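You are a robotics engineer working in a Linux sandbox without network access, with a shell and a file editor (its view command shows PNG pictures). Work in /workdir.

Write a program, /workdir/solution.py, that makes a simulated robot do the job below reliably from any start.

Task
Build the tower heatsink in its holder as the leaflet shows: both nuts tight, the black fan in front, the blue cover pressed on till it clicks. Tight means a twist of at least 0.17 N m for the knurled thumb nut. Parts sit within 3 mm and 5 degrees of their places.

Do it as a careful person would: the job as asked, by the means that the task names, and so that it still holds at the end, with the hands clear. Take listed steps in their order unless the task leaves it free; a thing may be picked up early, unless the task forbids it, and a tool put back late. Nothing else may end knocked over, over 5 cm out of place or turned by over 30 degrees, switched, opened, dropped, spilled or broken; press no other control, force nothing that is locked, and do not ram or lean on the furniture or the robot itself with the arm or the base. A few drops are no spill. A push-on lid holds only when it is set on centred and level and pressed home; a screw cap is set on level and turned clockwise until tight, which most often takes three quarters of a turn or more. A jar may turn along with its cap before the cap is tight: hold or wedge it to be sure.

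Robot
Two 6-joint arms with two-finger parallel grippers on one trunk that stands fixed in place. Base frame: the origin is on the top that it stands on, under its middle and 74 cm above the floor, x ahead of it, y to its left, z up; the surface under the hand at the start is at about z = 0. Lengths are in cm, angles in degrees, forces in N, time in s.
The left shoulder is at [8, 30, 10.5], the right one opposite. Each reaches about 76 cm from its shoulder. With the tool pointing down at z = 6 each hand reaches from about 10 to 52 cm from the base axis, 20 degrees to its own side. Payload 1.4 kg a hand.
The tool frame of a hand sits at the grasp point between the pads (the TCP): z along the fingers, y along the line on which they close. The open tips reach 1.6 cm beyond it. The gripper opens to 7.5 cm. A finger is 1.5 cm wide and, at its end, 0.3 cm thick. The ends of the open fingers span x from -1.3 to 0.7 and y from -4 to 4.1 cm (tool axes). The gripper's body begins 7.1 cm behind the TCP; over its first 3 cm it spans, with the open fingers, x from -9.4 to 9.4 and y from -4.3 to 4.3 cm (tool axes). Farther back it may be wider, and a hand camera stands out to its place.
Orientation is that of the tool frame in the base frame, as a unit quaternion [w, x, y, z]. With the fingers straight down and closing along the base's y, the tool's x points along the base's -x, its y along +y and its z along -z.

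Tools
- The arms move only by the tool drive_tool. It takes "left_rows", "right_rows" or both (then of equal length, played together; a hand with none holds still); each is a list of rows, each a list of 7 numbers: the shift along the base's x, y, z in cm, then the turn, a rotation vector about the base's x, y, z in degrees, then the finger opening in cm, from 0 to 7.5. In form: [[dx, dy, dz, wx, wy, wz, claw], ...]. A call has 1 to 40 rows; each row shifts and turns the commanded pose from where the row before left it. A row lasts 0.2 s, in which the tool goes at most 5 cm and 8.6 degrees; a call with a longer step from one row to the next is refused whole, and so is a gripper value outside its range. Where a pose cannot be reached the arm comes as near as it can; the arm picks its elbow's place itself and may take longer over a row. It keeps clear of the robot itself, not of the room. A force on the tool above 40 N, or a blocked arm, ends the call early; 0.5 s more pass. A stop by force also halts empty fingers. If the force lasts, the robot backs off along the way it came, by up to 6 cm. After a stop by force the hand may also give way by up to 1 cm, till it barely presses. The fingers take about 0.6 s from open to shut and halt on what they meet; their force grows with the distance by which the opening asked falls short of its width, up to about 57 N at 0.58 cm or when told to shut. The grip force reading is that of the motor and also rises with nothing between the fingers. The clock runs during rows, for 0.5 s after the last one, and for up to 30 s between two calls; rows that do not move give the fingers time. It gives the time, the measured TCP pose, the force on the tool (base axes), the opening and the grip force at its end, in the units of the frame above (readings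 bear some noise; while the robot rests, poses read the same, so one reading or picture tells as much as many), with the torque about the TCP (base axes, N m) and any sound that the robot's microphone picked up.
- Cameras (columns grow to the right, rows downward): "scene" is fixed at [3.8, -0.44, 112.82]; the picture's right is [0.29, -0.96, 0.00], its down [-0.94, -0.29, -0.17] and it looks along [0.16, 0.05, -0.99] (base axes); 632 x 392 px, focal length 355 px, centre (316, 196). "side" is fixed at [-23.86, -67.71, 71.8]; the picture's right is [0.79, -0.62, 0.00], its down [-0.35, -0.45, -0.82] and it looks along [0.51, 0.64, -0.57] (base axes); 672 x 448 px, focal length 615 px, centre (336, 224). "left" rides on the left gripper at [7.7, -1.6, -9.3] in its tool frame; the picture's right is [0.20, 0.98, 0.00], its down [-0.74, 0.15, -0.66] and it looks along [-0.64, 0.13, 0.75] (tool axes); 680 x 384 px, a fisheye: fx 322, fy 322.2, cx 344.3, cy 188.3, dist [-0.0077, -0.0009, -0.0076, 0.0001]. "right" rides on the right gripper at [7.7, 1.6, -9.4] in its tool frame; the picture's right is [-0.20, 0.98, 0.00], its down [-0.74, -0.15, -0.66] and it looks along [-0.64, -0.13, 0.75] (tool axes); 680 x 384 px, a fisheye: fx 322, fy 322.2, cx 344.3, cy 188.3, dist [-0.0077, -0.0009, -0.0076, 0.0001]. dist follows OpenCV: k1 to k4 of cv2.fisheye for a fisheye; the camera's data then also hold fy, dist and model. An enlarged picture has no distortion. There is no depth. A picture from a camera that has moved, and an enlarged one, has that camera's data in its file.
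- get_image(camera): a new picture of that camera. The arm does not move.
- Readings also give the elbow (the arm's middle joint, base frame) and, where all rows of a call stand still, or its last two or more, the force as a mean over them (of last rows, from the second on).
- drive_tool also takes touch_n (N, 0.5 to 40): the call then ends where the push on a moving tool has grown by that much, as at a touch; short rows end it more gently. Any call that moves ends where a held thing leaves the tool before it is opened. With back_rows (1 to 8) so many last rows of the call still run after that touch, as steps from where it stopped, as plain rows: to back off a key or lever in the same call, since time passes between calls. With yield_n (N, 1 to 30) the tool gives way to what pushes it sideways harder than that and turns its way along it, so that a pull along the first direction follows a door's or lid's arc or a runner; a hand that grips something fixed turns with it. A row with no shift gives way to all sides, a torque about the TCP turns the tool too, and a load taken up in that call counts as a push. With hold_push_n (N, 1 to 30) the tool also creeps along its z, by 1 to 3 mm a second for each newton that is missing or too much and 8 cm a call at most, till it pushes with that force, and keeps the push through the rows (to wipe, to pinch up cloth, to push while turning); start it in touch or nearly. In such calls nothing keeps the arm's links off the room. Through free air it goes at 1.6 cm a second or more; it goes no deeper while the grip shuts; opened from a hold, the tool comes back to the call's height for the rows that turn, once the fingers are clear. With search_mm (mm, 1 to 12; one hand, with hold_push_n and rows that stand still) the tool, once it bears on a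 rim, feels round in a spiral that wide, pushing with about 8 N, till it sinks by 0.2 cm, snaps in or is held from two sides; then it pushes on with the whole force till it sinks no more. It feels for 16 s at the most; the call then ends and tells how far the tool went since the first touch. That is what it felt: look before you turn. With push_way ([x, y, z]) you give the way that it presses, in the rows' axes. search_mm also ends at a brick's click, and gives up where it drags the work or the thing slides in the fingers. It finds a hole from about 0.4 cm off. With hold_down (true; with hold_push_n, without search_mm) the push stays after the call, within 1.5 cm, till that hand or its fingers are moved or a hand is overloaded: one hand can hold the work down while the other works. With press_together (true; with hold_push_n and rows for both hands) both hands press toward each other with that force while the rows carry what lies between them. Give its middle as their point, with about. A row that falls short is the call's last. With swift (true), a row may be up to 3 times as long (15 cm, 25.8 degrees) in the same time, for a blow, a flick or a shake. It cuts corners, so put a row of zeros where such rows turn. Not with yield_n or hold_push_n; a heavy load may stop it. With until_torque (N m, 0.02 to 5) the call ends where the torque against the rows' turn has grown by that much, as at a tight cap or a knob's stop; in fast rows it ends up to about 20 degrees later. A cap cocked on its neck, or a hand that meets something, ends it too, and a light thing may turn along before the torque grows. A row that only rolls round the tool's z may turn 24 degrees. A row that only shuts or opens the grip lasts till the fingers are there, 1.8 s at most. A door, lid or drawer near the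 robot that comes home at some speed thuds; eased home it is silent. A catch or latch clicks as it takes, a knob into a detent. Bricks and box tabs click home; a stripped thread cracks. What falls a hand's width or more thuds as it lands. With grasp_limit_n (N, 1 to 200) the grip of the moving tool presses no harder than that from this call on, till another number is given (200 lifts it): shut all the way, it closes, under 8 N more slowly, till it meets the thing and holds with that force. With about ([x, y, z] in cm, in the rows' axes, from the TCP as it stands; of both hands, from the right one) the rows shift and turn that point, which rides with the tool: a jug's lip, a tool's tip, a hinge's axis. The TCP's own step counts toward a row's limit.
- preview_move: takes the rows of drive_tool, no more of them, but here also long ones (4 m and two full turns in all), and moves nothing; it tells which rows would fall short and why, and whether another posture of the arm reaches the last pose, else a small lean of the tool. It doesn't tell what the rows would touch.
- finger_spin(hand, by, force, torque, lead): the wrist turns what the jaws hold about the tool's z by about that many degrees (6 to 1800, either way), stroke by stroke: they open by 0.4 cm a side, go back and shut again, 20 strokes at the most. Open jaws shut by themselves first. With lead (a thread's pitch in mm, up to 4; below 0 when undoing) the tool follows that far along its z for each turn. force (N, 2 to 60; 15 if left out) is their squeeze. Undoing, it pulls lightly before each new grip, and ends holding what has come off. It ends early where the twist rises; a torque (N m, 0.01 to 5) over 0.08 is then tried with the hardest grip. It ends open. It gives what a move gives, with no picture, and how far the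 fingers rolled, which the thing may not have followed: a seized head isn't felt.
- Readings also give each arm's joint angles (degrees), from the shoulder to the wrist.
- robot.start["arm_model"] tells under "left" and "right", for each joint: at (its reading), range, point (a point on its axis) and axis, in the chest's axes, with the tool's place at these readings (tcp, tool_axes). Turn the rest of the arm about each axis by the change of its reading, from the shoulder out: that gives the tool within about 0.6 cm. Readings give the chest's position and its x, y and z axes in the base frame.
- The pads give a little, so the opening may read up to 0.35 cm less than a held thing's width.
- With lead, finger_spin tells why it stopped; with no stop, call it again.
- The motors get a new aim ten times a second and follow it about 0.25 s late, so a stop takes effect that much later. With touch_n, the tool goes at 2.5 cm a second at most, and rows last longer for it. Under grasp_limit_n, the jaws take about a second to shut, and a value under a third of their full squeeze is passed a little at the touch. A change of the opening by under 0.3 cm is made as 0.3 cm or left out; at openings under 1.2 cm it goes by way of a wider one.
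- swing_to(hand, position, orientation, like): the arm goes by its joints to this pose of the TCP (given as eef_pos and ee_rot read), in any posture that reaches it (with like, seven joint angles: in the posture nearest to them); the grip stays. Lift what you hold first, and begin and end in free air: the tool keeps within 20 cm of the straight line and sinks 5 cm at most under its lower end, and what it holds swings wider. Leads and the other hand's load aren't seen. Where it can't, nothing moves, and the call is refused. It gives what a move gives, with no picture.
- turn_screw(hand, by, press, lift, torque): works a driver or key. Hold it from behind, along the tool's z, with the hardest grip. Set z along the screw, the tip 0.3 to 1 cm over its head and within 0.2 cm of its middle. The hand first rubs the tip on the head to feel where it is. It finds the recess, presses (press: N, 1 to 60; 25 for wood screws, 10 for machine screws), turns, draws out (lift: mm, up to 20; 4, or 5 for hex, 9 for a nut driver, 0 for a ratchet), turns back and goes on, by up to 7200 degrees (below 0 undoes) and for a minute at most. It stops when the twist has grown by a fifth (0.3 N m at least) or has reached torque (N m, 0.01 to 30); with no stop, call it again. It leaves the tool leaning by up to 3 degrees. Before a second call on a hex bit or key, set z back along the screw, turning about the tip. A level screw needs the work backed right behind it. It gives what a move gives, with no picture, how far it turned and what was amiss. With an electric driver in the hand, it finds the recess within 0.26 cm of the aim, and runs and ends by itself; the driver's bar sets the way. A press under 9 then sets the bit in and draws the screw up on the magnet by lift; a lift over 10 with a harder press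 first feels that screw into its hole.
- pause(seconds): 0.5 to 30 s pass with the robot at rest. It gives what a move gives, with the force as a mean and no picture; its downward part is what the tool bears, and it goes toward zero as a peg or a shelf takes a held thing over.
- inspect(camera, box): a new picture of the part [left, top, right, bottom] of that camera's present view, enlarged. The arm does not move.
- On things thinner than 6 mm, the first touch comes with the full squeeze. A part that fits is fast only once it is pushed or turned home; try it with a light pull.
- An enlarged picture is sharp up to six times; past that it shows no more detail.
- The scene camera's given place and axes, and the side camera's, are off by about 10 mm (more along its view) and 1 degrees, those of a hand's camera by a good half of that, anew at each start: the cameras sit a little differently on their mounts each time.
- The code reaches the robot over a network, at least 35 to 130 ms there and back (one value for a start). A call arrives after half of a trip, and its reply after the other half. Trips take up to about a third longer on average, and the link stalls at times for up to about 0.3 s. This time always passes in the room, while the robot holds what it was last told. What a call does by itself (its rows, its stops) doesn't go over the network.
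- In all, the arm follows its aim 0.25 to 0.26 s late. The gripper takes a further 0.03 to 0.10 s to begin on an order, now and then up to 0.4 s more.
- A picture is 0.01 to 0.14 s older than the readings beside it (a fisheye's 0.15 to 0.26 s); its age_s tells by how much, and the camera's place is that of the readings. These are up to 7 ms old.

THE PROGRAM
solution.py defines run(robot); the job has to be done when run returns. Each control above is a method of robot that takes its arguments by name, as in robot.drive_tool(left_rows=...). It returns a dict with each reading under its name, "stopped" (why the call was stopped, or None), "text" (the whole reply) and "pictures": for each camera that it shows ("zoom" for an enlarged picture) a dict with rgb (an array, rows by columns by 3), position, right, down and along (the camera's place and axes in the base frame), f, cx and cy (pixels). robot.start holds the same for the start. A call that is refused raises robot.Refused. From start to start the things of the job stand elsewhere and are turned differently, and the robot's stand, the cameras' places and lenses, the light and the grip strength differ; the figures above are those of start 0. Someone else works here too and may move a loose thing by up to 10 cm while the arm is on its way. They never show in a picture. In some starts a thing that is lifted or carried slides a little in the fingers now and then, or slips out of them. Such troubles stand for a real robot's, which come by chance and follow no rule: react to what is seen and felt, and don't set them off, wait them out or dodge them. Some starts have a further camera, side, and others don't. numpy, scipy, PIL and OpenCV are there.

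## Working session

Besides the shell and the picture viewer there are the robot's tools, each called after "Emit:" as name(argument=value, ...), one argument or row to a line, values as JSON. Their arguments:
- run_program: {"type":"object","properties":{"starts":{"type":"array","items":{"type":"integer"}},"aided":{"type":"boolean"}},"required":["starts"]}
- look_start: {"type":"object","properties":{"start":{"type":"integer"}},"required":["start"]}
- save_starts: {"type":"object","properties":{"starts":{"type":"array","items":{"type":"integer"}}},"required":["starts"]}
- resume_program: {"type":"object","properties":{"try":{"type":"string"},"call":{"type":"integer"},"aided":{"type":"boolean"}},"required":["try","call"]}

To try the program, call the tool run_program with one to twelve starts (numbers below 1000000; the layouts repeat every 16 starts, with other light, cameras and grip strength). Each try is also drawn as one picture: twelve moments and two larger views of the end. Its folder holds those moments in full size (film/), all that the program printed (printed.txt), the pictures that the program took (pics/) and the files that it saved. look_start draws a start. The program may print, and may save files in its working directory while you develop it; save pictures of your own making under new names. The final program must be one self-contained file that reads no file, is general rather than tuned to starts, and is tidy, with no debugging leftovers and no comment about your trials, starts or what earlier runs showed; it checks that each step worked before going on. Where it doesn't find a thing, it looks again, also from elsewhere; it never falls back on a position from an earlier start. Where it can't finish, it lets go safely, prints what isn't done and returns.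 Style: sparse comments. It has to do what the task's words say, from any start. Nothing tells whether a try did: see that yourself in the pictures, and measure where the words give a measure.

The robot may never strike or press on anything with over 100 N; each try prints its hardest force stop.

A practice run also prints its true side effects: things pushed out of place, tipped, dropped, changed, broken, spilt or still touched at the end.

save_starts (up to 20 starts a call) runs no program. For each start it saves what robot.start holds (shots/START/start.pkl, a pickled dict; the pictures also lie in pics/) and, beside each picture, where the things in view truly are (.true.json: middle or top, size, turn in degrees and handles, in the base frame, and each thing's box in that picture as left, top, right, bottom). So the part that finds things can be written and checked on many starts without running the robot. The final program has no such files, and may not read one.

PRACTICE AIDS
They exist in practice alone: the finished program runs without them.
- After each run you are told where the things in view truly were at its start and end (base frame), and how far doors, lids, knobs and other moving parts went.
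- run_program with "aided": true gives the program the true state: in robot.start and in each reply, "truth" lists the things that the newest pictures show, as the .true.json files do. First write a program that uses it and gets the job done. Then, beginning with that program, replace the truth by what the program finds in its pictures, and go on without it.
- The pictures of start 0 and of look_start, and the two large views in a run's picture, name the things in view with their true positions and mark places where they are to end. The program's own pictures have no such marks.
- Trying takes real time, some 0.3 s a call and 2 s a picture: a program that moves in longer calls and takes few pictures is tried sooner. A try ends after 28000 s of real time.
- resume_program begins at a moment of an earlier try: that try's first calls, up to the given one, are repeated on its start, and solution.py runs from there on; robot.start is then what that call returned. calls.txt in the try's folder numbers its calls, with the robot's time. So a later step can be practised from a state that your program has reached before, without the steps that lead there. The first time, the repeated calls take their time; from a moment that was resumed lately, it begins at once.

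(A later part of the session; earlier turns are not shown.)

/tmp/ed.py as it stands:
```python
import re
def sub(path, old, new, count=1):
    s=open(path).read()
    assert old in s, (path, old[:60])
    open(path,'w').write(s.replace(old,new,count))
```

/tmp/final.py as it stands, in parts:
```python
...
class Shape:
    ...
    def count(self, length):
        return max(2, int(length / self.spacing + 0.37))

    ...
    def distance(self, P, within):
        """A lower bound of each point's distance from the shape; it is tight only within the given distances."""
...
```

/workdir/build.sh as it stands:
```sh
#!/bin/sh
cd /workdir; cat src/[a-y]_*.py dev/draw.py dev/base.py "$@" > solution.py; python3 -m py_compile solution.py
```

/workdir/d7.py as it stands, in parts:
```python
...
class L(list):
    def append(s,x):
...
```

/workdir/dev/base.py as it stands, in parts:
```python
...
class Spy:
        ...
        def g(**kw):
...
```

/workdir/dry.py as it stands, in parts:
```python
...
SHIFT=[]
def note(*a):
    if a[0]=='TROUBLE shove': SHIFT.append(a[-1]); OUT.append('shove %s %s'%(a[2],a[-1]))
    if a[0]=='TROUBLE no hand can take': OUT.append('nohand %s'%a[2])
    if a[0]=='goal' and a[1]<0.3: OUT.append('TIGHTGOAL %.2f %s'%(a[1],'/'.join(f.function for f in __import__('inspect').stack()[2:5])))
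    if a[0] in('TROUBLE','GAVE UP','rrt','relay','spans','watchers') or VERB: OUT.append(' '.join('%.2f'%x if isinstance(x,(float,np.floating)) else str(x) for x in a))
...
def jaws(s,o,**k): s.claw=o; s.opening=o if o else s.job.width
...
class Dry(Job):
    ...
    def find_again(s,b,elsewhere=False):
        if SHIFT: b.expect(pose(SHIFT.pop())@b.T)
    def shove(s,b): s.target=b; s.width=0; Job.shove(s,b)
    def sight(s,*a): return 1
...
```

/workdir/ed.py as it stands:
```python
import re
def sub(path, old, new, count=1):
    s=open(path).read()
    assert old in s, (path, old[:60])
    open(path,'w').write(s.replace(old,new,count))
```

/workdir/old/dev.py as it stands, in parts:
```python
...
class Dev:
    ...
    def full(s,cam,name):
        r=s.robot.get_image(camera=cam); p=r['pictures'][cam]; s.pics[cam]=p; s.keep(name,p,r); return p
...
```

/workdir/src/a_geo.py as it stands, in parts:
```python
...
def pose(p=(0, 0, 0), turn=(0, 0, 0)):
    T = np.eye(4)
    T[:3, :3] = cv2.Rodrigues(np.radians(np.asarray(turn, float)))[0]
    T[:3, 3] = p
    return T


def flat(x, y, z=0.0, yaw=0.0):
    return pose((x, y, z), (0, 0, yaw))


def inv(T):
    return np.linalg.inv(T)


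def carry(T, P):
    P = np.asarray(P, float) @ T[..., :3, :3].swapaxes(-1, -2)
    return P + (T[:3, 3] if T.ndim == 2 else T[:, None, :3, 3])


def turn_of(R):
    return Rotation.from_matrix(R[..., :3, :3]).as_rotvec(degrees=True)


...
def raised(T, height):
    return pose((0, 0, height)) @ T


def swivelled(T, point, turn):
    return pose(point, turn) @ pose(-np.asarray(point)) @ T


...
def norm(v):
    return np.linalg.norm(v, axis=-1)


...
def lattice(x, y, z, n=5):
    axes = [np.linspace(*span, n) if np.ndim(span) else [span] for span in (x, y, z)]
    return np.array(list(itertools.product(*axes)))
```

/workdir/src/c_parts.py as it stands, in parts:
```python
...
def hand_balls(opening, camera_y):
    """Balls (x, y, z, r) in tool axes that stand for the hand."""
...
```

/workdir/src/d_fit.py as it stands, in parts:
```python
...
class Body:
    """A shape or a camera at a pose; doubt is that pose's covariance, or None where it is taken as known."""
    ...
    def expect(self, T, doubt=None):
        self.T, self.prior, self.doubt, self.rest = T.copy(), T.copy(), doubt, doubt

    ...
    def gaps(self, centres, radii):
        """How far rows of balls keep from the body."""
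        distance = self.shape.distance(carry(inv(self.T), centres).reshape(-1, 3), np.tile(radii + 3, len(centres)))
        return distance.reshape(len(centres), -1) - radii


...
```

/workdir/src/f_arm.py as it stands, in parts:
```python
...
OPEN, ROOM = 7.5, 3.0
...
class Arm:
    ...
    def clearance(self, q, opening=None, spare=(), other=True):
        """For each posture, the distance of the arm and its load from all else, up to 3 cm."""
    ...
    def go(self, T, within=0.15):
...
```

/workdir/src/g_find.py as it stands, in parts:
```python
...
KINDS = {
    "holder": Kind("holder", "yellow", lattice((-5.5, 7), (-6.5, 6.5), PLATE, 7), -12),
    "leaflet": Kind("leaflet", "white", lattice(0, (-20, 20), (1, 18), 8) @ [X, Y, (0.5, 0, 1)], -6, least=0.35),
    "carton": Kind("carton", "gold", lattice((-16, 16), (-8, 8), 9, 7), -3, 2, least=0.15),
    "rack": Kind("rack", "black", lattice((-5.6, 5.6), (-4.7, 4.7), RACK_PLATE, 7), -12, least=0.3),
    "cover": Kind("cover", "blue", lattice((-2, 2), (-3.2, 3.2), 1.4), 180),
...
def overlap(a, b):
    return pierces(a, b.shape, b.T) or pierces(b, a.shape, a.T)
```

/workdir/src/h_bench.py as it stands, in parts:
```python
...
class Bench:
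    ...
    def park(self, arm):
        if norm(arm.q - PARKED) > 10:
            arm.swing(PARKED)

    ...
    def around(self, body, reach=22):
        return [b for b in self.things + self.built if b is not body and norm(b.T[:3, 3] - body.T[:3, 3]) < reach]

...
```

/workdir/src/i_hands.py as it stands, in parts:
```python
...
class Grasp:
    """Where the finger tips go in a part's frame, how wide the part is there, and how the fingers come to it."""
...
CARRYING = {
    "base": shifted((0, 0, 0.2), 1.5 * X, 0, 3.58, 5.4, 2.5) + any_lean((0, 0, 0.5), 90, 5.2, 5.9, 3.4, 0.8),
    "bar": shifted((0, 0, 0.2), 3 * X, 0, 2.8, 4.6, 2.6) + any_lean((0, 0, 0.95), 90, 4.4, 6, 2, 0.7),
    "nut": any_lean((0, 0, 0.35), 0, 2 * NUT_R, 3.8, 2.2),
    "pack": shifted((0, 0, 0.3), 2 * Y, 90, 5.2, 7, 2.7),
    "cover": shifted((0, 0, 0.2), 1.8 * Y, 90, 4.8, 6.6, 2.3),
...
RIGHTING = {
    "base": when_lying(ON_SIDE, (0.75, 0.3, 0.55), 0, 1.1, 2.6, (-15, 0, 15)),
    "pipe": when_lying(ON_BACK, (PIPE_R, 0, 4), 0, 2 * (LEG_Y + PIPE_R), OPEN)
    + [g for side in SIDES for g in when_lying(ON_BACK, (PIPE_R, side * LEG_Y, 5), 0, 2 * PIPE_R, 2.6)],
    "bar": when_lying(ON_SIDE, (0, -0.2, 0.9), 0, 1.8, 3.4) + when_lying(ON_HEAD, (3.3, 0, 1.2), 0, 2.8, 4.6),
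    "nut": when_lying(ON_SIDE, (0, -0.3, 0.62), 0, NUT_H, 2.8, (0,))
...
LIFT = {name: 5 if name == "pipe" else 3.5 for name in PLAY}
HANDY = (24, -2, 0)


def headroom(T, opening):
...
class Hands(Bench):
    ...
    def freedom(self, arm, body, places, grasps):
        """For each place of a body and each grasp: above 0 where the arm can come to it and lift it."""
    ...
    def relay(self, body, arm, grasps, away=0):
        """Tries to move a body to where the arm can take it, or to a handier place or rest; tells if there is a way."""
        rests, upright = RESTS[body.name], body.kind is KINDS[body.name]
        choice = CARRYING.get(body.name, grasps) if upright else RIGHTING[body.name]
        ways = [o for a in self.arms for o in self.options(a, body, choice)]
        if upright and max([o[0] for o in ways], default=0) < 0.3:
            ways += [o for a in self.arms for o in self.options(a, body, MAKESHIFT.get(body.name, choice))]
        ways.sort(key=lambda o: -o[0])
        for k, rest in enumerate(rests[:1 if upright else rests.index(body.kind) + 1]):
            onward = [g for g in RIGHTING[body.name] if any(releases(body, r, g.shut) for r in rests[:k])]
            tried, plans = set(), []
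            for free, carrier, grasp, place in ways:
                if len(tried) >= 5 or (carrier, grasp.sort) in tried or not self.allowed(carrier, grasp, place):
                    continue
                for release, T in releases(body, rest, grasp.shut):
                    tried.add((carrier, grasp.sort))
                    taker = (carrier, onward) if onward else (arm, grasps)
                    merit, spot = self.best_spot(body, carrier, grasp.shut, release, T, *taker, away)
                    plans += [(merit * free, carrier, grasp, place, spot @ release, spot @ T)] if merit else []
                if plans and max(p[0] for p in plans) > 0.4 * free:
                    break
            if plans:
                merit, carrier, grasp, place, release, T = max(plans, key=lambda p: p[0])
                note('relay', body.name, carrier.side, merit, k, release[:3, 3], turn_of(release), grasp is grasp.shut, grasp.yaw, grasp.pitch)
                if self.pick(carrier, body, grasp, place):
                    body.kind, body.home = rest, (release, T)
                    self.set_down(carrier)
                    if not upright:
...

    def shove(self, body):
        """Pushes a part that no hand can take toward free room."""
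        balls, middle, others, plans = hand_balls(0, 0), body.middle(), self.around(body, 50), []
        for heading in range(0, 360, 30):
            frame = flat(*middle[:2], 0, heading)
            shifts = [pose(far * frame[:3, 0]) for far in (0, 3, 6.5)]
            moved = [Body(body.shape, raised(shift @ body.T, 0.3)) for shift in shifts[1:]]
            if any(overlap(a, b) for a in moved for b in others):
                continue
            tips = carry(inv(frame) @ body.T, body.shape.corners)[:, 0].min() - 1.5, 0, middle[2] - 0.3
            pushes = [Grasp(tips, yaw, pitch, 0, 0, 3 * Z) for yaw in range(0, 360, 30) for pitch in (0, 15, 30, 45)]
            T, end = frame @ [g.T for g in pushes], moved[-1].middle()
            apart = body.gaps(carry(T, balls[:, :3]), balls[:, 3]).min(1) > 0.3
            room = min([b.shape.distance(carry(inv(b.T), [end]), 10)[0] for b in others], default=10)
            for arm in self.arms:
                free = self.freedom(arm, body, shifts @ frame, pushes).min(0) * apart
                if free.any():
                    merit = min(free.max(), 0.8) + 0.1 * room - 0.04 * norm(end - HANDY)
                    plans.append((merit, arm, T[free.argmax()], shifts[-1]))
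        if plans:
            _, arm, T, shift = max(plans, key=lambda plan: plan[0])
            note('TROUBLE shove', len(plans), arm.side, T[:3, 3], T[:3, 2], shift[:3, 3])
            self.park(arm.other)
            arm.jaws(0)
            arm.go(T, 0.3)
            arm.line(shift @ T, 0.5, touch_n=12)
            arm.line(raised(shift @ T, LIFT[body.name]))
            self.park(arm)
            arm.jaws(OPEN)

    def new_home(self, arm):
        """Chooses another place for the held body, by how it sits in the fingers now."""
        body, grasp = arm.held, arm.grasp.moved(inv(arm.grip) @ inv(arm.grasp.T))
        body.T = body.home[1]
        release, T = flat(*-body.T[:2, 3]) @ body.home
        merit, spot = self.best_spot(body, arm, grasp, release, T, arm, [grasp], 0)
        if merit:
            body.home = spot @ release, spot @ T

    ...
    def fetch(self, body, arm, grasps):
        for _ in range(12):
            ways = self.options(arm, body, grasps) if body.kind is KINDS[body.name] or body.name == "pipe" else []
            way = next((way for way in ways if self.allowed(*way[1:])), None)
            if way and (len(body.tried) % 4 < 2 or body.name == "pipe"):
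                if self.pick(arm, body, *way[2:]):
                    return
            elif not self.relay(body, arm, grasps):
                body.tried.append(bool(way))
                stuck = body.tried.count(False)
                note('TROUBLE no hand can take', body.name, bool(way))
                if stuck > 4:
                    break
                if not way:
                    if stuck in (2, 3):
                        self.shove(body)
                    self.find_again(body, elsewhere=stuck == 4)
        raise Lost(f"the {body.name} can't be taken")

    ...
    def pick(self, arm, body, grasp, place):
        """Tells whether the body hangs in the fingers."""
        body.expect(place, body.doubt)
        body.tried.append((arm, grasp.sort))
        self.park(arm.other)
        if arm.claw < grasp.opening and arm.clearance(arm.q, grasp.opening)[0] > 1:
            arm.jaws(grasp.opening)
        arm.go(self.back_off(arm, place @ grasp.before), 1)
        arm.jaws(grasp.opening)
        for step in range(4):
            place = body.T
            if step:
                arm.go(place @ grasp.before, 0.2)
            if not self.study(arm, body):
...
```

```bash
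cd /workdir; cat > /tmp/e.py <<'EOF'
exec(open('/workdir/ed.py').read())
s=open('src/i_hands.py').read()
a=s.index('    def shove('); b=s.index('    def new_home(')
s=s[:a]+'''    def shove(self, body):
        """Pushes a part that no hand can take to a better place; a push beside its middle also turns it."""
        balls, middle, others, plans = hand_balls(0, 0), body.middle(), self.around(body, 50), []
        grasps = CARRYING[body.name] if body.kind is KINDS[body.name] else RIGHTING[body.name]
        for heading, aside in itertools.product(range(0, 360, 30), (0, -1, 1)):
            frame = flat(*middle[:2], 0, heading)
            width = carry(inv(frame) @ body.T, body.shape.corners)[:, 1].max()
            line = lattice((-9, 0), 0.6 * aside * width, middle[2], 46)
            touching = line[body.gaps(carry(frame, line)[None], np.full(len(line), 0.5))[0] < 0]
            moved = [Body(body.shape, frame @ flat(far - 0.27 * far * abs(aside), 0, 0, -5 * far * aside) @ inv(frame) @ body.T)
                     for far in (3, 6)]
            if not len(touching) or any(overlap(Body(a.shape, raised(a.T, 0.3)), b) for a in moved for b in others):
                continue
            pushes = [Grasp(touching[0] - (1.2, 0, 0.3), yaw, pitch, 0, 0, 3 * Z)
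                      for yaw in range(0, 360, 30) for pitch in (0, 15, 30, 45)]
            T, end = frame @ [g.T for g in pushes], moved[-1].middle()
            apart = body.gaps(carry(T, balls[:, :3]), balls[:, 3]).min(1) > 0.3
            free, arm = max(((apart * self.freedom(a, body, [frame @ pose(far * X) for far in (0, 3.5, 7.2)], pushes).min(0), a)
                             for a in self.arms), key=lambda way: way[0].max())
            if free.any():
                room = min([b.shape.distance(carry(inv(b.T), [end]), 10)[0] for b in others], default=10)
                then = max(self.freedom(a, body, [moved[-1].T], grasps).max() for a in self.arms)
                merit = min(free.max(), 0.3) + 2 * min(then, 0.6) + 0.05 * room - 0.04 * norm(end - HANDY)
                plans.append((merit, arm, T[free.argmax()], pose(7.2 * frame[:3, 0]), moved[-1].T))
        if plans:
            merit, arm, T, shift, after = max(plans, key=lambda plan: plan[0])
            note('TROUBLE shove', merit, arm.side, T[:3, 3], T[:3, 2], after)
            self.park(arm.other)
            arm.jaws(0)
            arm.go(T, 0.3)
            arm.line(shift @ T, 0.5, touch_n=12)
            arm.line(raised(shift @ T, LIFT[body.name]))
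            self.park(arm)
            arm.jaws(OPEN)

'''+s[b:]
open('src/i_hands.py','w').write(s)
sub('src/i_hands.py','''                if stuck > 4:
                    break
                if not way:
                    if stuck in (2, 3):
                        self.shove(body)
                    self.find_again(body, elsewhere=stuck == 4)
''','''                if stuck > 6:
                    break
                if not way:
                    if stuck < 6 and body.name != "pipe":
                        self.shove(body)
                    self.find_again(body, elsewhere=stuck == 6)
''')
sub('src/i_hands.py','''        for _ in range(12):
            ways = self.options''','''        for _ in range(16):
            ways = self.options''')
sub('src/i_hands.py','''        if arm.claw < grasp.opening and arm.clearance(arm.q, grasp.opening)[0] > 1:''','''        if arm.claw != grasp.opening and arm.clearance(arm.q, grasp.opening)[0] > 1:''')
sub('dry.py','''b.expect(pose(SHIFT.pop())@b.T)''','''T=SHIFT.pop(); c=Body(b.shape,T).middle(); b.expect(flat(*s.rng.normal(size=2)*.7)@swivelled(T,c,s.rng.normal()*8*Z))''')
sub('dry.py','''OUT.append('shove %s %s'%(a[2],a[-1]))''','''OUT.append('shove %s %.1f'%(a[2],a[1]))''')
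EOF
python3 /tmp/e.py; export OMP_NUM_THREADS=1; (timeout 570 python3 d10.py "[('black fan',2,[3,12,15,16,18,27]),('white fan',2,[32,33,34,35,37,38])]" > /tmp/a.txt 2>&1 &  timeout 570 python3 d10.py "[('white fan',2,[40,42,44,45,46,47,50,56,59,62])]" > /tmp/b.txt 2>&1; wait); cut -c1-200 /tmp/a.txt /tmp/b.txt
```

```text
3 black fan 2 at [  6. -15.] yaw 113 ok cpu 18 ['shove right 0.8', 'fan left 0.81'] ['9.0']
12 black fan 2 at [  7. -15.] yaw -46 ok cpu 20 ['shove right 0.8', 'fan left 0.75', 'fan right 1.05'] ['9.0']
15 black fan 2 at [  6. -14.] yaw 120 ok cpu 16 ['shove right 0.8', 'fan left 0.07'] ['9.0']
16 black fan 2 at [  3. -19.] yaw 108 ok cpu 17 ['shove right 1.2', 'fan left 0.81'] ['9.0']
18 black fan 2 at [ -2. -23.] yaw 3 ok cpu 21 ['shove right 1.2', 'fan left 0.72', 'fan left 0.99'] ['9.0']
27 black fan 2 at [  7. -15.] yaw -40 ok cpu 22 ['shove right 0.8', 'fan right 0.44', 'fan left 0.40'] ['9.0']
32 white fan 2 at [  4. -31.] yaw -167 ok cpu 15 ['shove right 0.6', 'fan right 0.38'] ['9.0']
33 white fan 2 at [ 13. -26.] yaw 107 ok cpu 12 ['shove right 0.2', 'fan right 0.84'] ['9.0']
34 white fan 2 at [  5. -27.] yaw 7 ok cpu 48 ['shove right -0.3', 'shove right -0.2', 'fan right 0.00', 'fan left 0.79'] ['-1.4']
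35 white fan 2 at [  4. -25.] yaw -52 ok cpu 35 ['shove right -0.1', 'shove right 0.4', 'fan right 0.02', 'fan left 1.05'] ['9.0']
37 white fan 2 at [ 11. -16.] yaw 111 ok cpu 14 ['shove right 0.5', 'fan right 0.71'] ['9.0']
38 white fan 2 at [ 14. -28.] yaw -66 ok cpu 44 ['shove right 0.2', 'fan right 0.01', 'fan left 1.05'] ['-1.4']
40 white fan 2 at [ -2. -23.] yaw 82 ok cpu 16 ['shove right 0.9', 'fan left 0.84'] ['9.0']
42 white fan 2 at [  5. -30.] yaw -119 ok cpu 16 ['shove right 0.3', 'fan right 0.28'] ['9.0']
44 white fan 2 at [  6. -33.] yaw -163 ok cpu 12 ['shove right 0.4', 'fan right 0.54'] ['9.0']
45 white fan 2 at [ 15. -33.] yaw 63 ok cpu 30 ['shove right -1.3', 'shove right 0.1', 'fan right 0.19', 'fan right 0.47'] ['-0.1']
46 white fan 2 at [ -3. -26.] yaw 65 ok cpu 11 ['shove right 0.6', 'fan left 0.66'] ['9.0']
47 white fan 2 at [  3. -21.] yaw 70 ok cpu 39 ['shove right 0.8', 'shove right 1.0', 'shove right 1.1', 'fan left 0.84'] ['9.0']
50 white fan 2 at [ -1. -35.] yaw 88 ok cpu 27 ['shove right -0.5', 'shove right -0.4', 'shove right 0.8', 'fan left 0.19'] ['-1.5']
56 white fan 2 at [ 15. -32.] yaw 70 ok cpu 32 ['shove right -1.1', 'shove right 0.2', 'fan right 0.04', 'fan right 0.35'] ['-0.3']
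59 white fan 2 at [ 21. -20.] yaw -78 ok cpu 22 ['shove right -1.1', 'fan right 0.04'] ['-0.1']
62 white fan 2 at [  5. -27.] yaw -140 ok cpu 11 ['shove right 0.0', 'fan right 0.22'] ['-1.1']
```

```bash
cd /workdir; cat > /tmp/e.py <<'EOF'
exec(open('/workdir/ed.py').read())
sub('src/i_hands.py','''                    plans += [(merit * free, carrier, grasp, place, spot @ release, spot @ T)] if merit else []
''','''                    if merit * free > least:
                        plans.append((merit * free, carrier, grasp, place, spot @ release, spot @ T))
''')
sub('src/i_hands.py','''        ways.sort(key=lambda o: -o[0])
''','''        least = 0 if upright or body.tried.count(False) > 1 or body.name == "pipe" else 0.1
        ways = sorted((o for o in ways if o[0] > least), key=lambda o: -o[0])
''')
sub('src/i_hands.py','''            moved = [Body(body.shape, frame @ flat(far - 0.27 * far * abs(aside), 0, 0, -5 * far * aside) @ inv(frame) @ body.T)
                     for far in (3, 6)]
''','''            slides = [flat(far * (1 - 0.27 * abs(aside)), 0, 0, -5 * far * aside) for far in (3, 6)]
            moved = [Body(body.shape, frame @ slide @ inv(frame) @ body.T) for slide in slides]
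''')
sub('src/i_hands.py','''            free, arm = max(((apart * self.freedom(a, body, [frame @ pose(far * X) for far in (0, 3.5, 7.2)], pushes).min(0), a)
                             for a in self.arms), key=lambda way: way[0].max())
''','''            stages = [frame @ pose(far * X) for far in (0, 3.5, 7.2)]
            free, arm = max(((apart * self.freedom(a, body, stages, pushes).min(0), a) for a in self.arms),
                            key=lambda way: way[0].max())
''')
sub('src/i_hands.py','''plans.append((merit, arm, T[free.argmax()], pose(7.2 * frame[:3, 0]), moved[-1].T))''','''plans.append((merit, arm, T[free.argmax()], stages[-1] @ inv(frame)))
                AFTER[merit] = moved[-1].T  # dev''')
sub('src/i_hands.py','''            merit, arm, T, shift, after = max(plans, key=lambda plan: plan[0])
            note('TROUBLE shove', merit, arm.side, T[:3, 3], T[:3, 2], after)
''','''            _, arm, T, shift = max(plans, key=lambda plan: plan[0])
            note('TROUBLE shove', _, arm.side, T[:3, 3], T[:3, 2], carry(AFTER[_], 4 * Z), turn_of(AFTER[_]), AFTER[_] if 'SHIFT' in globals() else '')
''')
sub('src/i_hands.py','''HANDY = (24, -2, 0)
''','''HANDY = (24, -2, 0)
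AFTER = {}  # dev
''')
EOF
python3 /tmp/e.py; export OMP_NUM_THREADS=1; (timeout 570 python3 d10.py "[('white fan',2,[34,35,38]),('black fan',1,range(12))]" > /tmp/a.txt 2>&1 &  timeout 570 python3 d10.py "[('white fan',2,[56,59,62]),('white fan',1,range(12,24))]" > /tmp/b.txt 2>&1; wait); cut -c1-200 /tmp/a.txt /tmp/b.txt; ./build.sh dev/drop.py
```

```text
34 white fan 2 at [  5. -27.] yaw 7 ok cpu 52 ['shove right -0.3', 'shove right -0.2', 'fan right 0.00', 'fan left 0.79'] ['-1.4']
35 white fan 2 at [  4. -25.] yaw -52 ok cpu 34 ['shove right -0.1', 'shove right 0.4', 'fan right 0.02', 'fan left 1.05'] ['9.0']
38 white fan 2 at [ 14. -28.] yaw -66 ok cpu 56 ['shove right 0.2', 'shove right 0.3', 'fan right 0.05', 'fan left 1.05'] ['-1.4']
0 black fan 1 at [  8. -12.] yaw 112 ok cpu 2 ['fan right 1.05'] ['9.0']
1 black fan 1 at [  8. -14.] yaw 94 ok cpu 3 ['fan right 1.05'] ['9.0']
2 black fan 1 at [ -0. -12.] yaw -81 ok cpu 4 ['fan left 0.40'] ['9.0']
3 black fan 1 at [  6. -15.] yaw 113 ok cpu 2 ['fan right 0.27'] ['9.0']
4 black fan 1 at [ -5. -13.] yaw -129 ok cpu 6 ['fan right 1.05', 'fan left 1.04'] ['9.0']
5 black fan 1 at [  9. -13.] yaw 115 ok cpu 6 ['fan right 1.03', 'fan right 0.40'] ['9.0']
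6 black fan 1 at [  4. -12.] yaw -166 ok cpu 6 ['fan right 1.05', 'fan right 0.40'] ['9.0']
7 black fan 1 at [  5. -18.] yaw 16 ok cpu 4 ['fan right 1.05'] ['9.0']
8 black fan 1 at [  6. -18.] yaw 142 ok cpu 5 ['fan right 1.05', 'fan right 1.03'] ['9.0']
9 black fan 1 at [ 10. -14.] yaw -5 ok cpu 4 ['fan right 1.05'] ['9.0']
10 black fan 1 at [ -4. -15.] yaw -34 ok cpu 3 ['fan left 1.04'] ['9.0']
11 black fan 1 at [  1. -12.] yaw -71 ok cpu 5 ['fan right 0.40'] ['9.0']
56 white fan 2 at [ 15. -32.] yaw 70 ok cpu 35 ['shove right -1.1', 'shove right 0.2', 'fan right 0.04', 'fan right 0.35'] ['-0.3']
59 white fan 2 at [ 21. -20.] yaw -78 FAIL the white fan can't be taken cpu 31 ['shove right -1.1', 'shove right -1.1'] ['9.0']
62 white fan 2 at [  5. -27.] yaw -140 ok cpu 11 ['shove right 0.0', 'fan right 0.22'] ['-1.1']
12 white fan 1 at [ -0. -18.] yaw -122 ok cpu 8 ['fan right 1.04', 'fan right 0.40'] ['9.0']
13 white fan 1 at [ 20. -31.] yaw -144 ok cpu 7 ['fan right 0.91', 'fan left 1.05'] ['9.0']
14 white fan 1 at [ 10. -23.] yaw -65 ok cpu 11 ['fan right 0.99'] ['9.0']
15 white fan 1 at [ -1. -15.] yaw -78 ok cpu 4 ['fan left 1.05'] ['9.0']
16 white fan 1 at [  3. -28.] yaw 108 ok cpu 9 ['fan right 1.05', 'fan left 1.05'] ['9.0']
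17 white fan 1 at [  2. -17.] yaw 129 ok cpu 10 ['fan right 1.05', 'fan left 1.05'] ['9.0']
18 white fan 1 at [  1. -33.] yaw 3 ok cpu 9 ['fan right 0.40'] ['9.0']
19 white fan 1 at [ 13. -28.] yaw -160 ok cpu 8 ['fan right 1.05', 'fan right 0.40'] ['-0.2']
20 white fan 1 at [-13. -12.] yaw 107 ok cpu 3 ['fan right 1.05'] ['9.0']
21 white fan 1 at [ 15. -27.] yaw 123 ok cpu 8 ['fan right 1.05', 'fan right 0.40'] ['-0.2']
22 white fan 1 at [  2. -23.] yaw -31 ok cpu 3 ['fan right 1.05'] ['9.0']
23 white fan 1 at [ -3. -22.] yaw 141 ok cpu 5 ['fan right 1.05', 'fan right 0.40'] ['9.0']
```

```bash
cd /workdir; sed -i 's/body.tried.count(False) > 1 or body.name/body.tried.count(False) > 2 or body.name/' src/i_hands.py; ./build.sh dev/drop.py
```

```text
(no output)
```

Emit:
run_program(
  starts=[3,5,8,10,12,14],
  aided=true,
)

```text
start 3: the program ran to its end; ended at 1328 s after 529 calls; force stops 0; side effects: none; picture: runs/067_start3/film.png
truly, at the start (base frame, cm): copper base block middle [28.2, 19.4, 1.6], turned 58.0 degrees; looped heat pipe middle [40.6, 18.5, 7.0], turned -90.0 degrees; looped heat pipe middle [44.4, 18.5, 7.0], turned -90.0 degrees; looped heat pipe middle [48.4, 18.5, 7.0], turned -90.0 degrees; clamp bar middle [60.1, 26.3, 0.9], turned -110.0 degrees; fin pack middle [18.6, -14.3, 1.0], turned 95.0 degrees; fin pack middle [23.1, -40.1, 1.0], turned -98.0 degrees; fin pack middle [16.2, -1.3, 1.0], turned -49.0 degrees; fin pack middle [36.5, -43.7, 1.0], turned -40.0 degrees; slide-on fan middle [35.1, -26.2, 4.2], turned -116.0 degrees; slide-on fan middle [44.8, -31.8, 4.2], turned -128.0 degrees; knurled thumb nut middle [25.6, -1.1, 0.7], turned -63.0 degrees; knurled thumb nut middle [33.5,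 6.2, 0.7], turned -114.0 degrees; top cover middle [45.5, 1.7, 0.7], turned -105.0 degrees; carton middle [48.0, 43.5, 4.5], turned 0.0 degrees; tower heatsink leaflet middle [62.2, -10.5, 13.3], turned -91.0 degrees
truly, at the end (base frame, cm): copper base block middle [37.0, -10.5, 2.4], turned -90.0 degrees; looped heat pipe middle [38.6, -10.5, 7.6], turned -90.0 degrees; looped heat pipe middle [37.0, -10.5, 7.6], turned -90.0 degrees; looped heat pipe middle [38.6, 4.3, 6.2], turned -101.0 degrees; clamp bar middle [60.1, 26.3, 0.9], turned -110.0 degrees; fin pack middle [18.6, -14.3, 1.0], turned 95.0 degrees; fin pack middle [23.1, -40.1, 1.0], turned -98.0 degrees; fin pack middle [16.2, -1.3, 1.0], turned -49.0 degrees; fin pack middle [36.5, -43.7, 1.0], turned -40.0 degrees; slide-on fan middle [35.1, -26.2, 4.2], turned -116.0 degrees; slide-on fan middle [44.8, -31.8, 4.2], turned -128.0 degrees; knurled thumb nut middle [25.6, -1.1, 0.7], turned -63.0 degrees; knurled thumb nut middle [33.5, 6.2, 0.7], turned -114.0 degrees; top cover middle [45.5, 1.7, 0.7], turned -105.0 degrees; carton middle [48.0, -59.5, 4.5], turned 0.0 degrees
FAILED the pipes the pipe is nowhere to be seen

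start 5: the program ran to its end; ended at 2141 s after 915 calls; force stops 0; side effects: none; picture: runs/067_start5/film.png
truly, at the start (base frame, cm): copper base block middle [28.4, 21.2, 1.6], turned 15.0 degrees; looped heat pipe middle [40.6, 18.5, 7.0], turned -90.0 degrees; looped heat pipe middle [44.4, 18.5, 7.0], turned -90.0 degrees; looped heat pipe middle [48.4, 18.5, 7.0], turned -90.0 degrees; clamp bar middle [16.1, 10.1, 0.9], turned 136.0 degrees; fin pack middle [33.0, -32.5, 1.0], turned 0.0 degrees; fin pack middle [20.6, -37.5, 1.0], turned 14.0 degrees; fin pack middle [62.2, -35.4, 1.0], turned -54.0 degrees; fin pack middle [35.9, -42.5, 1.0], turned 137.0 degrees; slide-on fan middle [46.7, -15.3, 4.2], turned 67.0 degrees; slide-on fan middle [47.1, -36.1, 4.2], turned -93.0 degrees; knurled thumb nut middle [24.4, 3.7, 0.7], turned -83.0 degrees; knurled thumb nut middle [29.3, 5.9, 0.7], turned -110.0 degrees; top cover middle [40.1, 5.9, 0.7], turned 33.0 degrees; carton middle [48.0, 43.5, 4.5], turned 0.0 degrees; carton middle [48.0, -59.5, 4.5], turned 0.0 degrees
truly, at the end (base frame, cm): copper base block middle [37.0, -10.5, 2.4], turned -90.0 degrees; looped heat pipe middle [38.5, -10.5, 7.6], turned -90.0 degrees; looped heat pipe middle [37.0, -10.5, 7.6], turned -90.0 degrees; looped heat pipe middle [35.5, -10.5, 7.6], turned -90.0 degrees; clamp bar middle [37.0, -10.6, 3.1], turned 90.0 degrees; fin pack middle [37.0, -10.5, 5.8], turned 90.0 degrees; fin pack middle [36.9, -10.6, 7.8], turned 90.0 degrees; fin pack middle [36.9, -10.6, 11.8], turned 90.0 degrees; fin pack middle [36.9, -10.6, 9.8], turned -90.0 degrees; slide-on fan middle [33.6, -10.6, 8.9], turned -90.0 degrees; slide-on fan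 middle [40.3, -10.5, 8.9], turned 90.0 degrees; knurled thumb nut middle [41.2, -10.5, 4.1], turned -67.0 degrees; knurled thumb nut middle [32.8, -10.5, 4.1], turned 96.0 degrees; top cover middle [37.0, -10.6, 13.7], turned 90.0 degrees; tower heatsink leaflet middle [61.7, 5.7, 13.3], turned -90.0 degrees

start 8: the program ran to its end; ended at 3601 s after 1330 calls; force stops 0; side effects: none; picture: runs/067_start8/film.png
truly, at the start (base frame, cm): copper base block middle [24.1, 18.0, 1.6], turned -114.0 degrees; looped heat pipe middle [40.6, 18.5, 7.0], turned -90.0 degrees; looped heat pipe middle [44.4, 18.5, 7.0], turned -90.0 degrees; looped heat pipe middle [48.4, 18.5, 7.0], turned -90.0 degrees; clamp bar middle [46.6, 28.1, 0.9], turned -85.0 degrees; fin pack middle [22.0, -28.4, 1.0], turned 88.0 degrees; fin pack middle [19.3, -12.2, 1.0], turned -75.0 degrees; fin pack middle [35.7, -25.9, 1.0], turned 80.0 degrees; fin pack middle [34.5, -38.5, 1.0], turned -155.0 degrees; slide-on fan middle [43.7, -26.7, 4.2], turned -76.0 degrees; slide-on fan middle [50.7, -39.4, 4.2], turned -101.0 degrees; knurled thumb nut middle [25.3, 1.3, 0.7], turned -65.0 degrees; knurled thumb nut middle [41.1, -0.3, 0.7], turned -12.0 degrees; top cover middle [41.5, 6.7, 0.7], turned -140.0 degrees; carton middle [48.0, 43.5, 4.5], turned 0.0 degrees; tower heatsink leaflet middle [61.8, -9.8, 13.3], turned -91.0 degrees
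truly, at the end (base frame, cm): copper base block middle [37.0, -10.5, 2.4], turned -90.0 degrees; looped heat pipe middle [38.5, -10.5, 7.6], turned -90.0 degrees; looped heat pipe middle [37.0, -10.5, 7.6], turned -90.0 degrees; looped heat pipe middle [35.5, -10.5, 7.6], turned -90.0 degrees; clamp bar middle [37.0, -10.5, 3.1], turned 90.0 degrees; fin pack middle [36.9, -10.5, 9.8], turned 90.0 degrees; fin pack middle [37.0, -10.5, 7.8], turned -90.0 degrees; fin pack middle [37.0, -10.5, 5.8], turned 90.0 degrees; fin pack middle [36.9, -10.5, 11.8], turned -90.0 degrees; slide-on fan middle [33.6, -10.6, 8.9], turned -90.0 degrees; slide-on fan middle [40.3, -10.5, 8.9], turned 90.0 degrees; knurled thumb nut middle [41.2, -10.5, 4.1], turned -46.0 degrees; knurled thumb nut middle [32.8, -10.5, 3.7], turned 7.0 degrees; top cover middle [37.0, -10.5, 13.7], turned -90.0 degrees; tower heatsink leaflet middle [61.8, -9.8, 13.3], turned -91.0 degrees; carton middle [48.0, 43.5, 4.5], turned 0.0 degrees

start 10: the program ran to its end; ended at 1641 s after 779 calls; force stops 0; side effects: none; picture: runs/067_start10/film.png
truly, at the start (base frame, cm): copper base block middle [22.4, -11.0, 1.6], turned -38.0 degrees; looped heat pipe middle [40.6, 18.5, 7.0], turned -90.0 degrees; looped heat pipe middle [44.4, 18.5, 7.0], turned -90.0 degrees; looped heat pipe middle [48.4, 18.5, 7.0], turned -90.0 degrees; clamp bar middle [13.3, 0.4, 0.9], turned -178.0 degrees; fin pack middle [20.4, -24.6, 1.0], turned 170.0 degrees; fin pack middle [23.8, -35.3, 1.0], turned -1.0 degrees; fin pack middle [55.1, -37.8, 1.0], turned 106.0 degrees; fin pack middle [36.2, -43.7, 1.0], turned -71.0 degrees; slide-on fan middle [42.8, -25.7, 4.2], turned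 176.0 degrees; slide-on fan middle [46.6, -37.7, 4.2], turned -108.0 degrees; knurled thumb nut middle [20.4, -0.1, 0.7], turned -86.0 degrees; knurled thumb nut middle [40.6, 2.3, 0.7], turned 70.0 degrees; top cover middle [48.3, -1.9, 0.7], turned -78.0 degrees; carton middle [48.0, 43.5, 4.5], turned 0.0 degrees; tower heatsink leaflet middle [62.6, -9.0, 13.3], turned -90.0 degrees
truly, at the end (base frame, cm): copper base block middle [37.0, -10.5, 2.4], turned -90.0 degrees; looped heat pipe middle [38.5, -10.5, 7.6], turned -90.0 degrees; looped heat pipe middle [37.0, -10.5, 7.6], turned -90.0 degrees; looped heat pipe middle [35.5, -10.5, 7.6], turned -90.0 degrees; clamp bar middle [36.9, -10.5, 3.1], turned 90.0 degrees; fin pack middle [37.0, -10.5, 5.8], turned -90.0 degrees; fin pack middle [37.0, -10.4, 7.8], turned 90.0 degrees; fin pack middle [37.0, -10.4, 9.8], turned -90.0 degrees; fin pack middle [37.1, -10.5, 11.8], turned 90.0 degrees; slide-on fan middle [33.7, -10.5, 8.9], turned -90.0 degrees; slide-on fan middle [40.4, -10.4, 8.9], turned 90.0 degrees; knurled thumb nut middle [41.2, -10.5, 4.1], turned -63.0 degrees; knurled thumb nut middle [32.8, -10.5, 4.1], turned 95.0 degrees; top cover middle [37.0, -10.5, 13.7], turned -90.0 degrees; tower heatsink leaflet middle [62.6, -9.0, 13.3], turned -90.0 degrees; carton middle [48.0, 43.5, 4.5], turned 0.0 degrees

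start 12: the program ran to its end; ended at 1194 s after 629 calls; force stops 1, the hardest at 42 N; side effects: none; picture: runs/067_start12/film.png
truly, at the start (base frame, cm): copper base block middle [22.4, -8.2, 1.6], turned -16.0 degrees; looped heat pipe middle [40.6, 18.5, 7.0], turned -90.0 degrees; looped heat pipe middle [44.4, 18.5, 7.0], turned -90.0 degrees; looped heat pipe middle [48.4, 18.5, 7.0], turned -90.0 degrees; clamp bar middle [23.4, 13.6, 0.9], turned -64.0 degrees; fin pack middle [20.1, -21.6, 1.0], turned 2.0 degrees; fin pack middle [26.3, -41.6, 1.0], turned 58.0 degrees; fin pack middle [34.5, -24.6, 1.0], turned 163.0 degrees; fin pack middle [37.5, -35.2, 1.0], turned 45.0 degrees; slide-on fan middle [46.4, -23.9, 4.2], turned -92.0 degrees; slide-on fan middle [49.1, -43.9, 4.2], turned -70.0 degrees; knurled thumb nut middle [33.8, 9.8, 0.7], turned -94.0 degrees; knurled thumb nut middle [29.6, 2.9, 0.7], turned -101.0 degrees; top cover middle [43.8, 2.5, 0.7], turned -105.0 degrees; carton middle [48.0, 43.5, 4.5], turned 0.0 degrees; tower heatsink leaflet middle [60.7, -10.0, 13.3], turned -89.0 degrees
truly, at the end (base frame, cm): copper base block middle [37.0, -10.5, 2.4], turned -90.0 degrees; looped heat pipe middle [38.5, -10.5, 7.6], turned -90.0 degrees; clamp bar middle [37.1, -10.5, 3.1], turned -90.0 degrees; fin pack middle [37.0, -10.5, 7.8], turned 90.0 degrees; fin pack middle [37.0, -10.5, 11.8], turned 90.0 degrees; fin pack middle [37.0, -10.5, 5.8], turned -90.0 degrees; fin pack middle [37.0, -10.5, 9.8], turned 90.0 degrees; slide-on fan middle [33.6, -10.5, 8.9], turned -89.0 degrees; slide-on fan middle [40.3, -10.5, 8.9], turned 90.0 degrees; knurled thumb nut middle [41.2, -10.5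, 4.1], turned 143.0 degrees; knurled thumb nut middle [32.8, -10.5, 4.1], turned -77.0 degrees; top cover middle [37.0, -10.5, 13.7], turned -90.0 degrees; tower heatsink leaflet middle [60.7, -10.0, 13.3], turned -89.0 degrees; carton middle [48.0, 43.5, 4.5], turned 0.0 degrees

start 14: the program ran to its end; ended at 2828 s after 1150 calls; force stops 0; side effects: tw fan front was dropped, not set down; tw fan rear was dropped, not set down; picture: runs/067_start14/film.png
truly, at the start (base frame, cm): copper base block middle [10.6, 10.9, 1.6], turned 82.0 degrees; looped heat pipe middle [35.6, 23.5, 7.0], turned -90.0 degrees; looped heat pipe middle [39.4, 23.5, 7.0], turned -90.0 degrees; looped heat pipe middle [43.4, 23.5, 7.0], turned -90.0 degrees; clamp bar middle [22.7, 29.9, 0.9], turned 95.0 degrees; fin pack middle [12.2, -2.3, 1.0], turned 16.0 degrees; fin pack middle [26.5, -38.0, 1.0], turned -55.0 degrees; fin pack middle [23.2, -22.2, 1.0], turned 150.0 degrees; fin pack middle [48.1, -31.7, 1.0], turned -26.0 degrees; slide-on fan middle [33.9, -23.3, 4.2], turned -112.0 degrees; slide-on fan middle [35.9, -35.9, 4.2], turned -81.0 degrees; knurled thumb nut middle [32.3, 13.4, 0.7], turned -128.0 degrees; knurled thumb nut middle [19.9, 11.1, 0.7], turned -101.0 degrees; top cover middle [39.6, 11.5, 0.7], turned -100.0 degrees; carton middle [43.0, 48.5, 4.5], turned 0.0 degrees; carton middle [43.0, -54.5, 4.5], turned 0.0 degrees
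truly, at the end (base frame, cm): copper base block middle [32.0, -5.5, 2.4], turned 90.0 degrees; looped heat pipe middle [33.5, -5.5, 7.6], turned -90.0 degrees; looped heat pipe middle [32.0, -5.5, 7.6], turned -90.0 degrees; looped heat pipe middle [30.5, -5.5, 7.6], turned -90.0 degrees; clamp bar middle [32.1, -5.5, 3.1], turned -90.0 degrees; fin pack middle [32.0, -5.5, 7.8], turned 90.0 degrees; fin pack middle [32.0, -5.5, 11.8], turned 90.0 degrees; fin pack middle [32.0, -5.5, 5.8], turned -89.0 degrees; fin pack middle [32.0, -5.5, 9.8], turned 90.0 degrees; slide-on fan middle [28.7, -5.5, 8.9], turned -90.0 degrees; slide-on fan middle [35.3, -5.5, 8.9], turned 90.0 degrees; knurled thumb nut middle [27.8, -5.5, 4.1], turned 107.0 degrees; knurled thumb nut middle [36.2, -5.5, 4.1], turned -47.0 degrees; top cover middle [32.0, -5.5, 13.7], turned -90.0 degrees; tower heatsink leaflet middle [56.7, -1.4, 13.3], turned -91.0 degrees; carton middle [43.0, 48.5, 4.5], turned 0.0 degrees
```

```bash
cd /workdir; cat > sum2.sh <<'EOF'
#!/bin/sh
# compact summary of drop tests
cd /workdir; for r in runs/$1_*; do echo "== $r $(cat $r/printed.txt | cut -c1-100 | tr '\n' ';')"; grep -E "^[0-9]+ +(TROUBLE|STOP|slipped|find|GAVE|relay|chosen|REFIX)" $r/log.txt | grep -v "left the tool\|find [a-z ]*$" | sed 's/np.float64//g; s/array//g; s/\(relay [a-z ]* [0-9.]* [0-9]\) .*/\1/; s/chosen \([0-9]\) .*\[(\([0-9.]*\)).*/=\1:\2/; s/TROUBLE test drop/\nDROP/; s/slipped at//; s/find [a-z ]*/f/; s/\([0-9]\.[0-9][0-9]\)[0-9]*/\1/g; s/\([1-9][0-9]*\)\.[0-9]*/\1/g; s/[][(),]//g; s/  */ /g; s/\b0\./\./g; s/stopped in row [0-9]* //; s/the readings.*//; s/TROUBLE no hand can take/NOHAND/; s/TROUBLE shove \([-0-9.]* [a-z]*\).*/SHOVE \1/; s/TROUBLE the \(.*\) slipped out.*/SLIP \1/;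 s/relay [a-z ]* \(left\|right\)/r \1/' | cut -c1-60 | sed 's/^[0-9]* \([=fr0-9 -]\)/\1/' | uniq | tr '\n' ';' | sed 's/;*\([0-9]*\) ;DROP/\n \1 DROP/g'; echo; done
EOF
./sum2.sh 067
```

```text
== runs/067_start10 
18 REFIX .52 .56 .19 -.29 -.21;53 SLIP base;22 -10 3;f0.69 22 -10;=0:.61;r right .87 0;r right .74 0;363 TROUBLE the right arm can't reach its goal;r right .73 0;396 SLIP pack;28 -8 11;f0.52 47 -1;=2:.58;f0.75 28 -5;=0:.89;r left .73 0;r right .97 0
 528 DROP white fan;529 SLIP white fan;18 -1 4;f0.69 18 -2;=0:.7
 598 DROP black fan;599 SLIP black fan;24 -25 11;f0.57 23 -22;=1:.54;r left 1 0;=0:.47
 651 DROP black fan;652 SLIP black fan;33 -10 14;f0.59 24 -12;=1:.58;r left 1 0;=0:.45;
== runs/067_start12 
r left 1 0;r right 1 0
 446 DROP black fan;447 SLIP black fan;33 -9 15;461 STOP right hand: the force on the tool passed its limit ;f0.57 32 -12;=1:.52;f0.57 32 -12;=1:.52;r right 1 1;=1:.55;r right 1 0;=0:.46;r left 1 0;
== runs/067_start14 
r left 1 0;58 SLIP base;15 -12 2;f0.68 15 -11;=0:.61;r left .92 0;221 SLIP bar;27 11 7;f0.64 34 22;=0:.28;f0.56 38 18;=0:.35;f0.93 28 13;=0:.71;r left .73 0;r right 1 0;478 SLIP pack;26 -37 8;f0.73 25 -37;=0:.91
 534 DROP white fan;535 SLIP white fan;36 -25 18;f0.73 35 -34;=1:.77;r right 1 1;=1:.72;r right .44 0;=0:.61
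 620 DROP white fan;621 SLIP white fan;22 -.45 17;f0.66 24 -7;=1:.7;r right .47 0;=0:.62
 686 DROP white fan;687 SLIP white fan;34 -6 14;f0.63 36 -13 ;=1:.64;f0.0 21 -66;f0.0 15 -66;=2:.21;r right 1 1;=1:.71;r right .47 0;801 SLIP white fan;22 5 10;f0.69 19 -4;=1:.68;r left 1 0;=0:.61
 908 DROP black fan;909 SLIP black fan;33 -16 17;f0.62 43 -18;=2:.5;r right .50 2;=2:.59;r left .75 0;=0:.49
 1015 DROP black fan;1016 SLIP black fan;16 -3 15;f0.46 14 1;=1:.53;f0.57 14 1;=1:.59;r left 1 0;=0:.47;r left 1 0;
== runs/067_start3 FAILED the pipes the pipe is nowhere to be seen;
150 SLIP pipe;34 .8 10;f0.0 28 -9;=0:.42;f0.0 36 4;206 NOHAND pipe False;f0.0 28 -9;=0:.32;f0.0 36 4;260 NOHAND pipe False;f0.0 28 -10 ;=0:.32;f0.0 36 4;314 NOHAND pipe False;f0.0 28 -9;=0:.3;f0.0 36 4;368 NOHAND pipe False;f0.0 28 -9;=0:.37;f0.0 36 4;422 NOHAND pipe False;f0.0 28 -9;=0:.36;f0.0 36 4;476 NOHAND pipe False;f0.0 36 4;529 GAVE UP the pipes the pipe is nowhere to be seen;
== runs/067_start5 
f0.54 18 -22;f0.51 50 19 ;=1:.48;f0.51 50 19 ;=1:.48;f0.0 66 -19;f0.56 62 -34 ;=0:.84;r right .67 0;r left 1 0;389 TROUBLE the nut doesn't go in;r right .50 0
 567 DROP white fan;568 SLIP white fan;20 -9 11;f0.73 21 -15;=1:.67;f0.73 21 -15;=1:.68;r right .79 0;=0:.6
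 640 DROP white fan;641 SLIP white fan;38 -9 16;f0.69 51 2;=1:.67;f0.70 51 2;=1:.68;r left .40 0;=0:.66
 715 DROP white fan;716 SLIP white fan;16 10 8;f0.64 25 5;=1:.76;r right .62 0;=0:.62
 801 DROP black fan;802 SLIP black fan;24 -5 10;f0.59 21 -4;=1:.6;r left .61 0;=0:.41;
== runs/067_start8 
r left 1 0;234 SLIP nut;38 -.91 10;f0.56 31 -10 ;=1:.28;f0.53 31 -6;f0.83 37 1;=2:.42;f0.52 31 -11;=2:.23;r left 1 1;=1:.49;r left 1 0;=0:.63;334 SLIP nut;28 -3 5;f0.56 26 -1;=1:.49;f0.52 31 -11;=1:.46;r left .86 1;=1:.38;r left 1 0;=1:.43;r left 1 0;=0:.58;440 SLIP nut;17 -1 4;f0.88 20 .17;=0:.43;r right .49 0
 655 DROP white fan;656 SLIP white fan;26 -11 14;f0.57 29 -17 ;=1:.69;f0.65 30 -17;=1:.7;r right 1 0;=3:.7;r left .86 1;=1:.67;r left .44 0;=0:.55
 793 DROP white fan;794 SLIP white fan;42 -13 18;f0.61 48 -22 ;=1:.71;f0.62 48 -22;=1:.72;f0.0 73 -44;=1:.25;f0.0 24 -70;=2:.31;f0.53 49 -16;=1:.67;r right .37 1;f0.63 48 -22;=1:.71;f0.0 73 -44;=2:.35;f0.0 24 -70;=2:.33;f0.50 47 -13;=1:.71;r right .25 1;=1:.83;r left .46 0;969 SLIP white fan;24 6 25;f0.74 17 8;=1:.8;r left .46 0;=0:.67
 1036 DROP white fan;1037 SLIP white fan;13 -1 4 ;f0.78 15 -1;=1:.72;r right .56 0;=0:.66;r right .61 0
 1165 DROP black fan;1166 SLIP black fan;28 -11 11;f0.63 27 -10;=1:.57;r right 1 0;=0:.52
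 1226 DROP black fan;1227 SLIP black fan;30 -11 13;f0.59 27 -17;=1:.52;r left .83 0;=0:.44;
```

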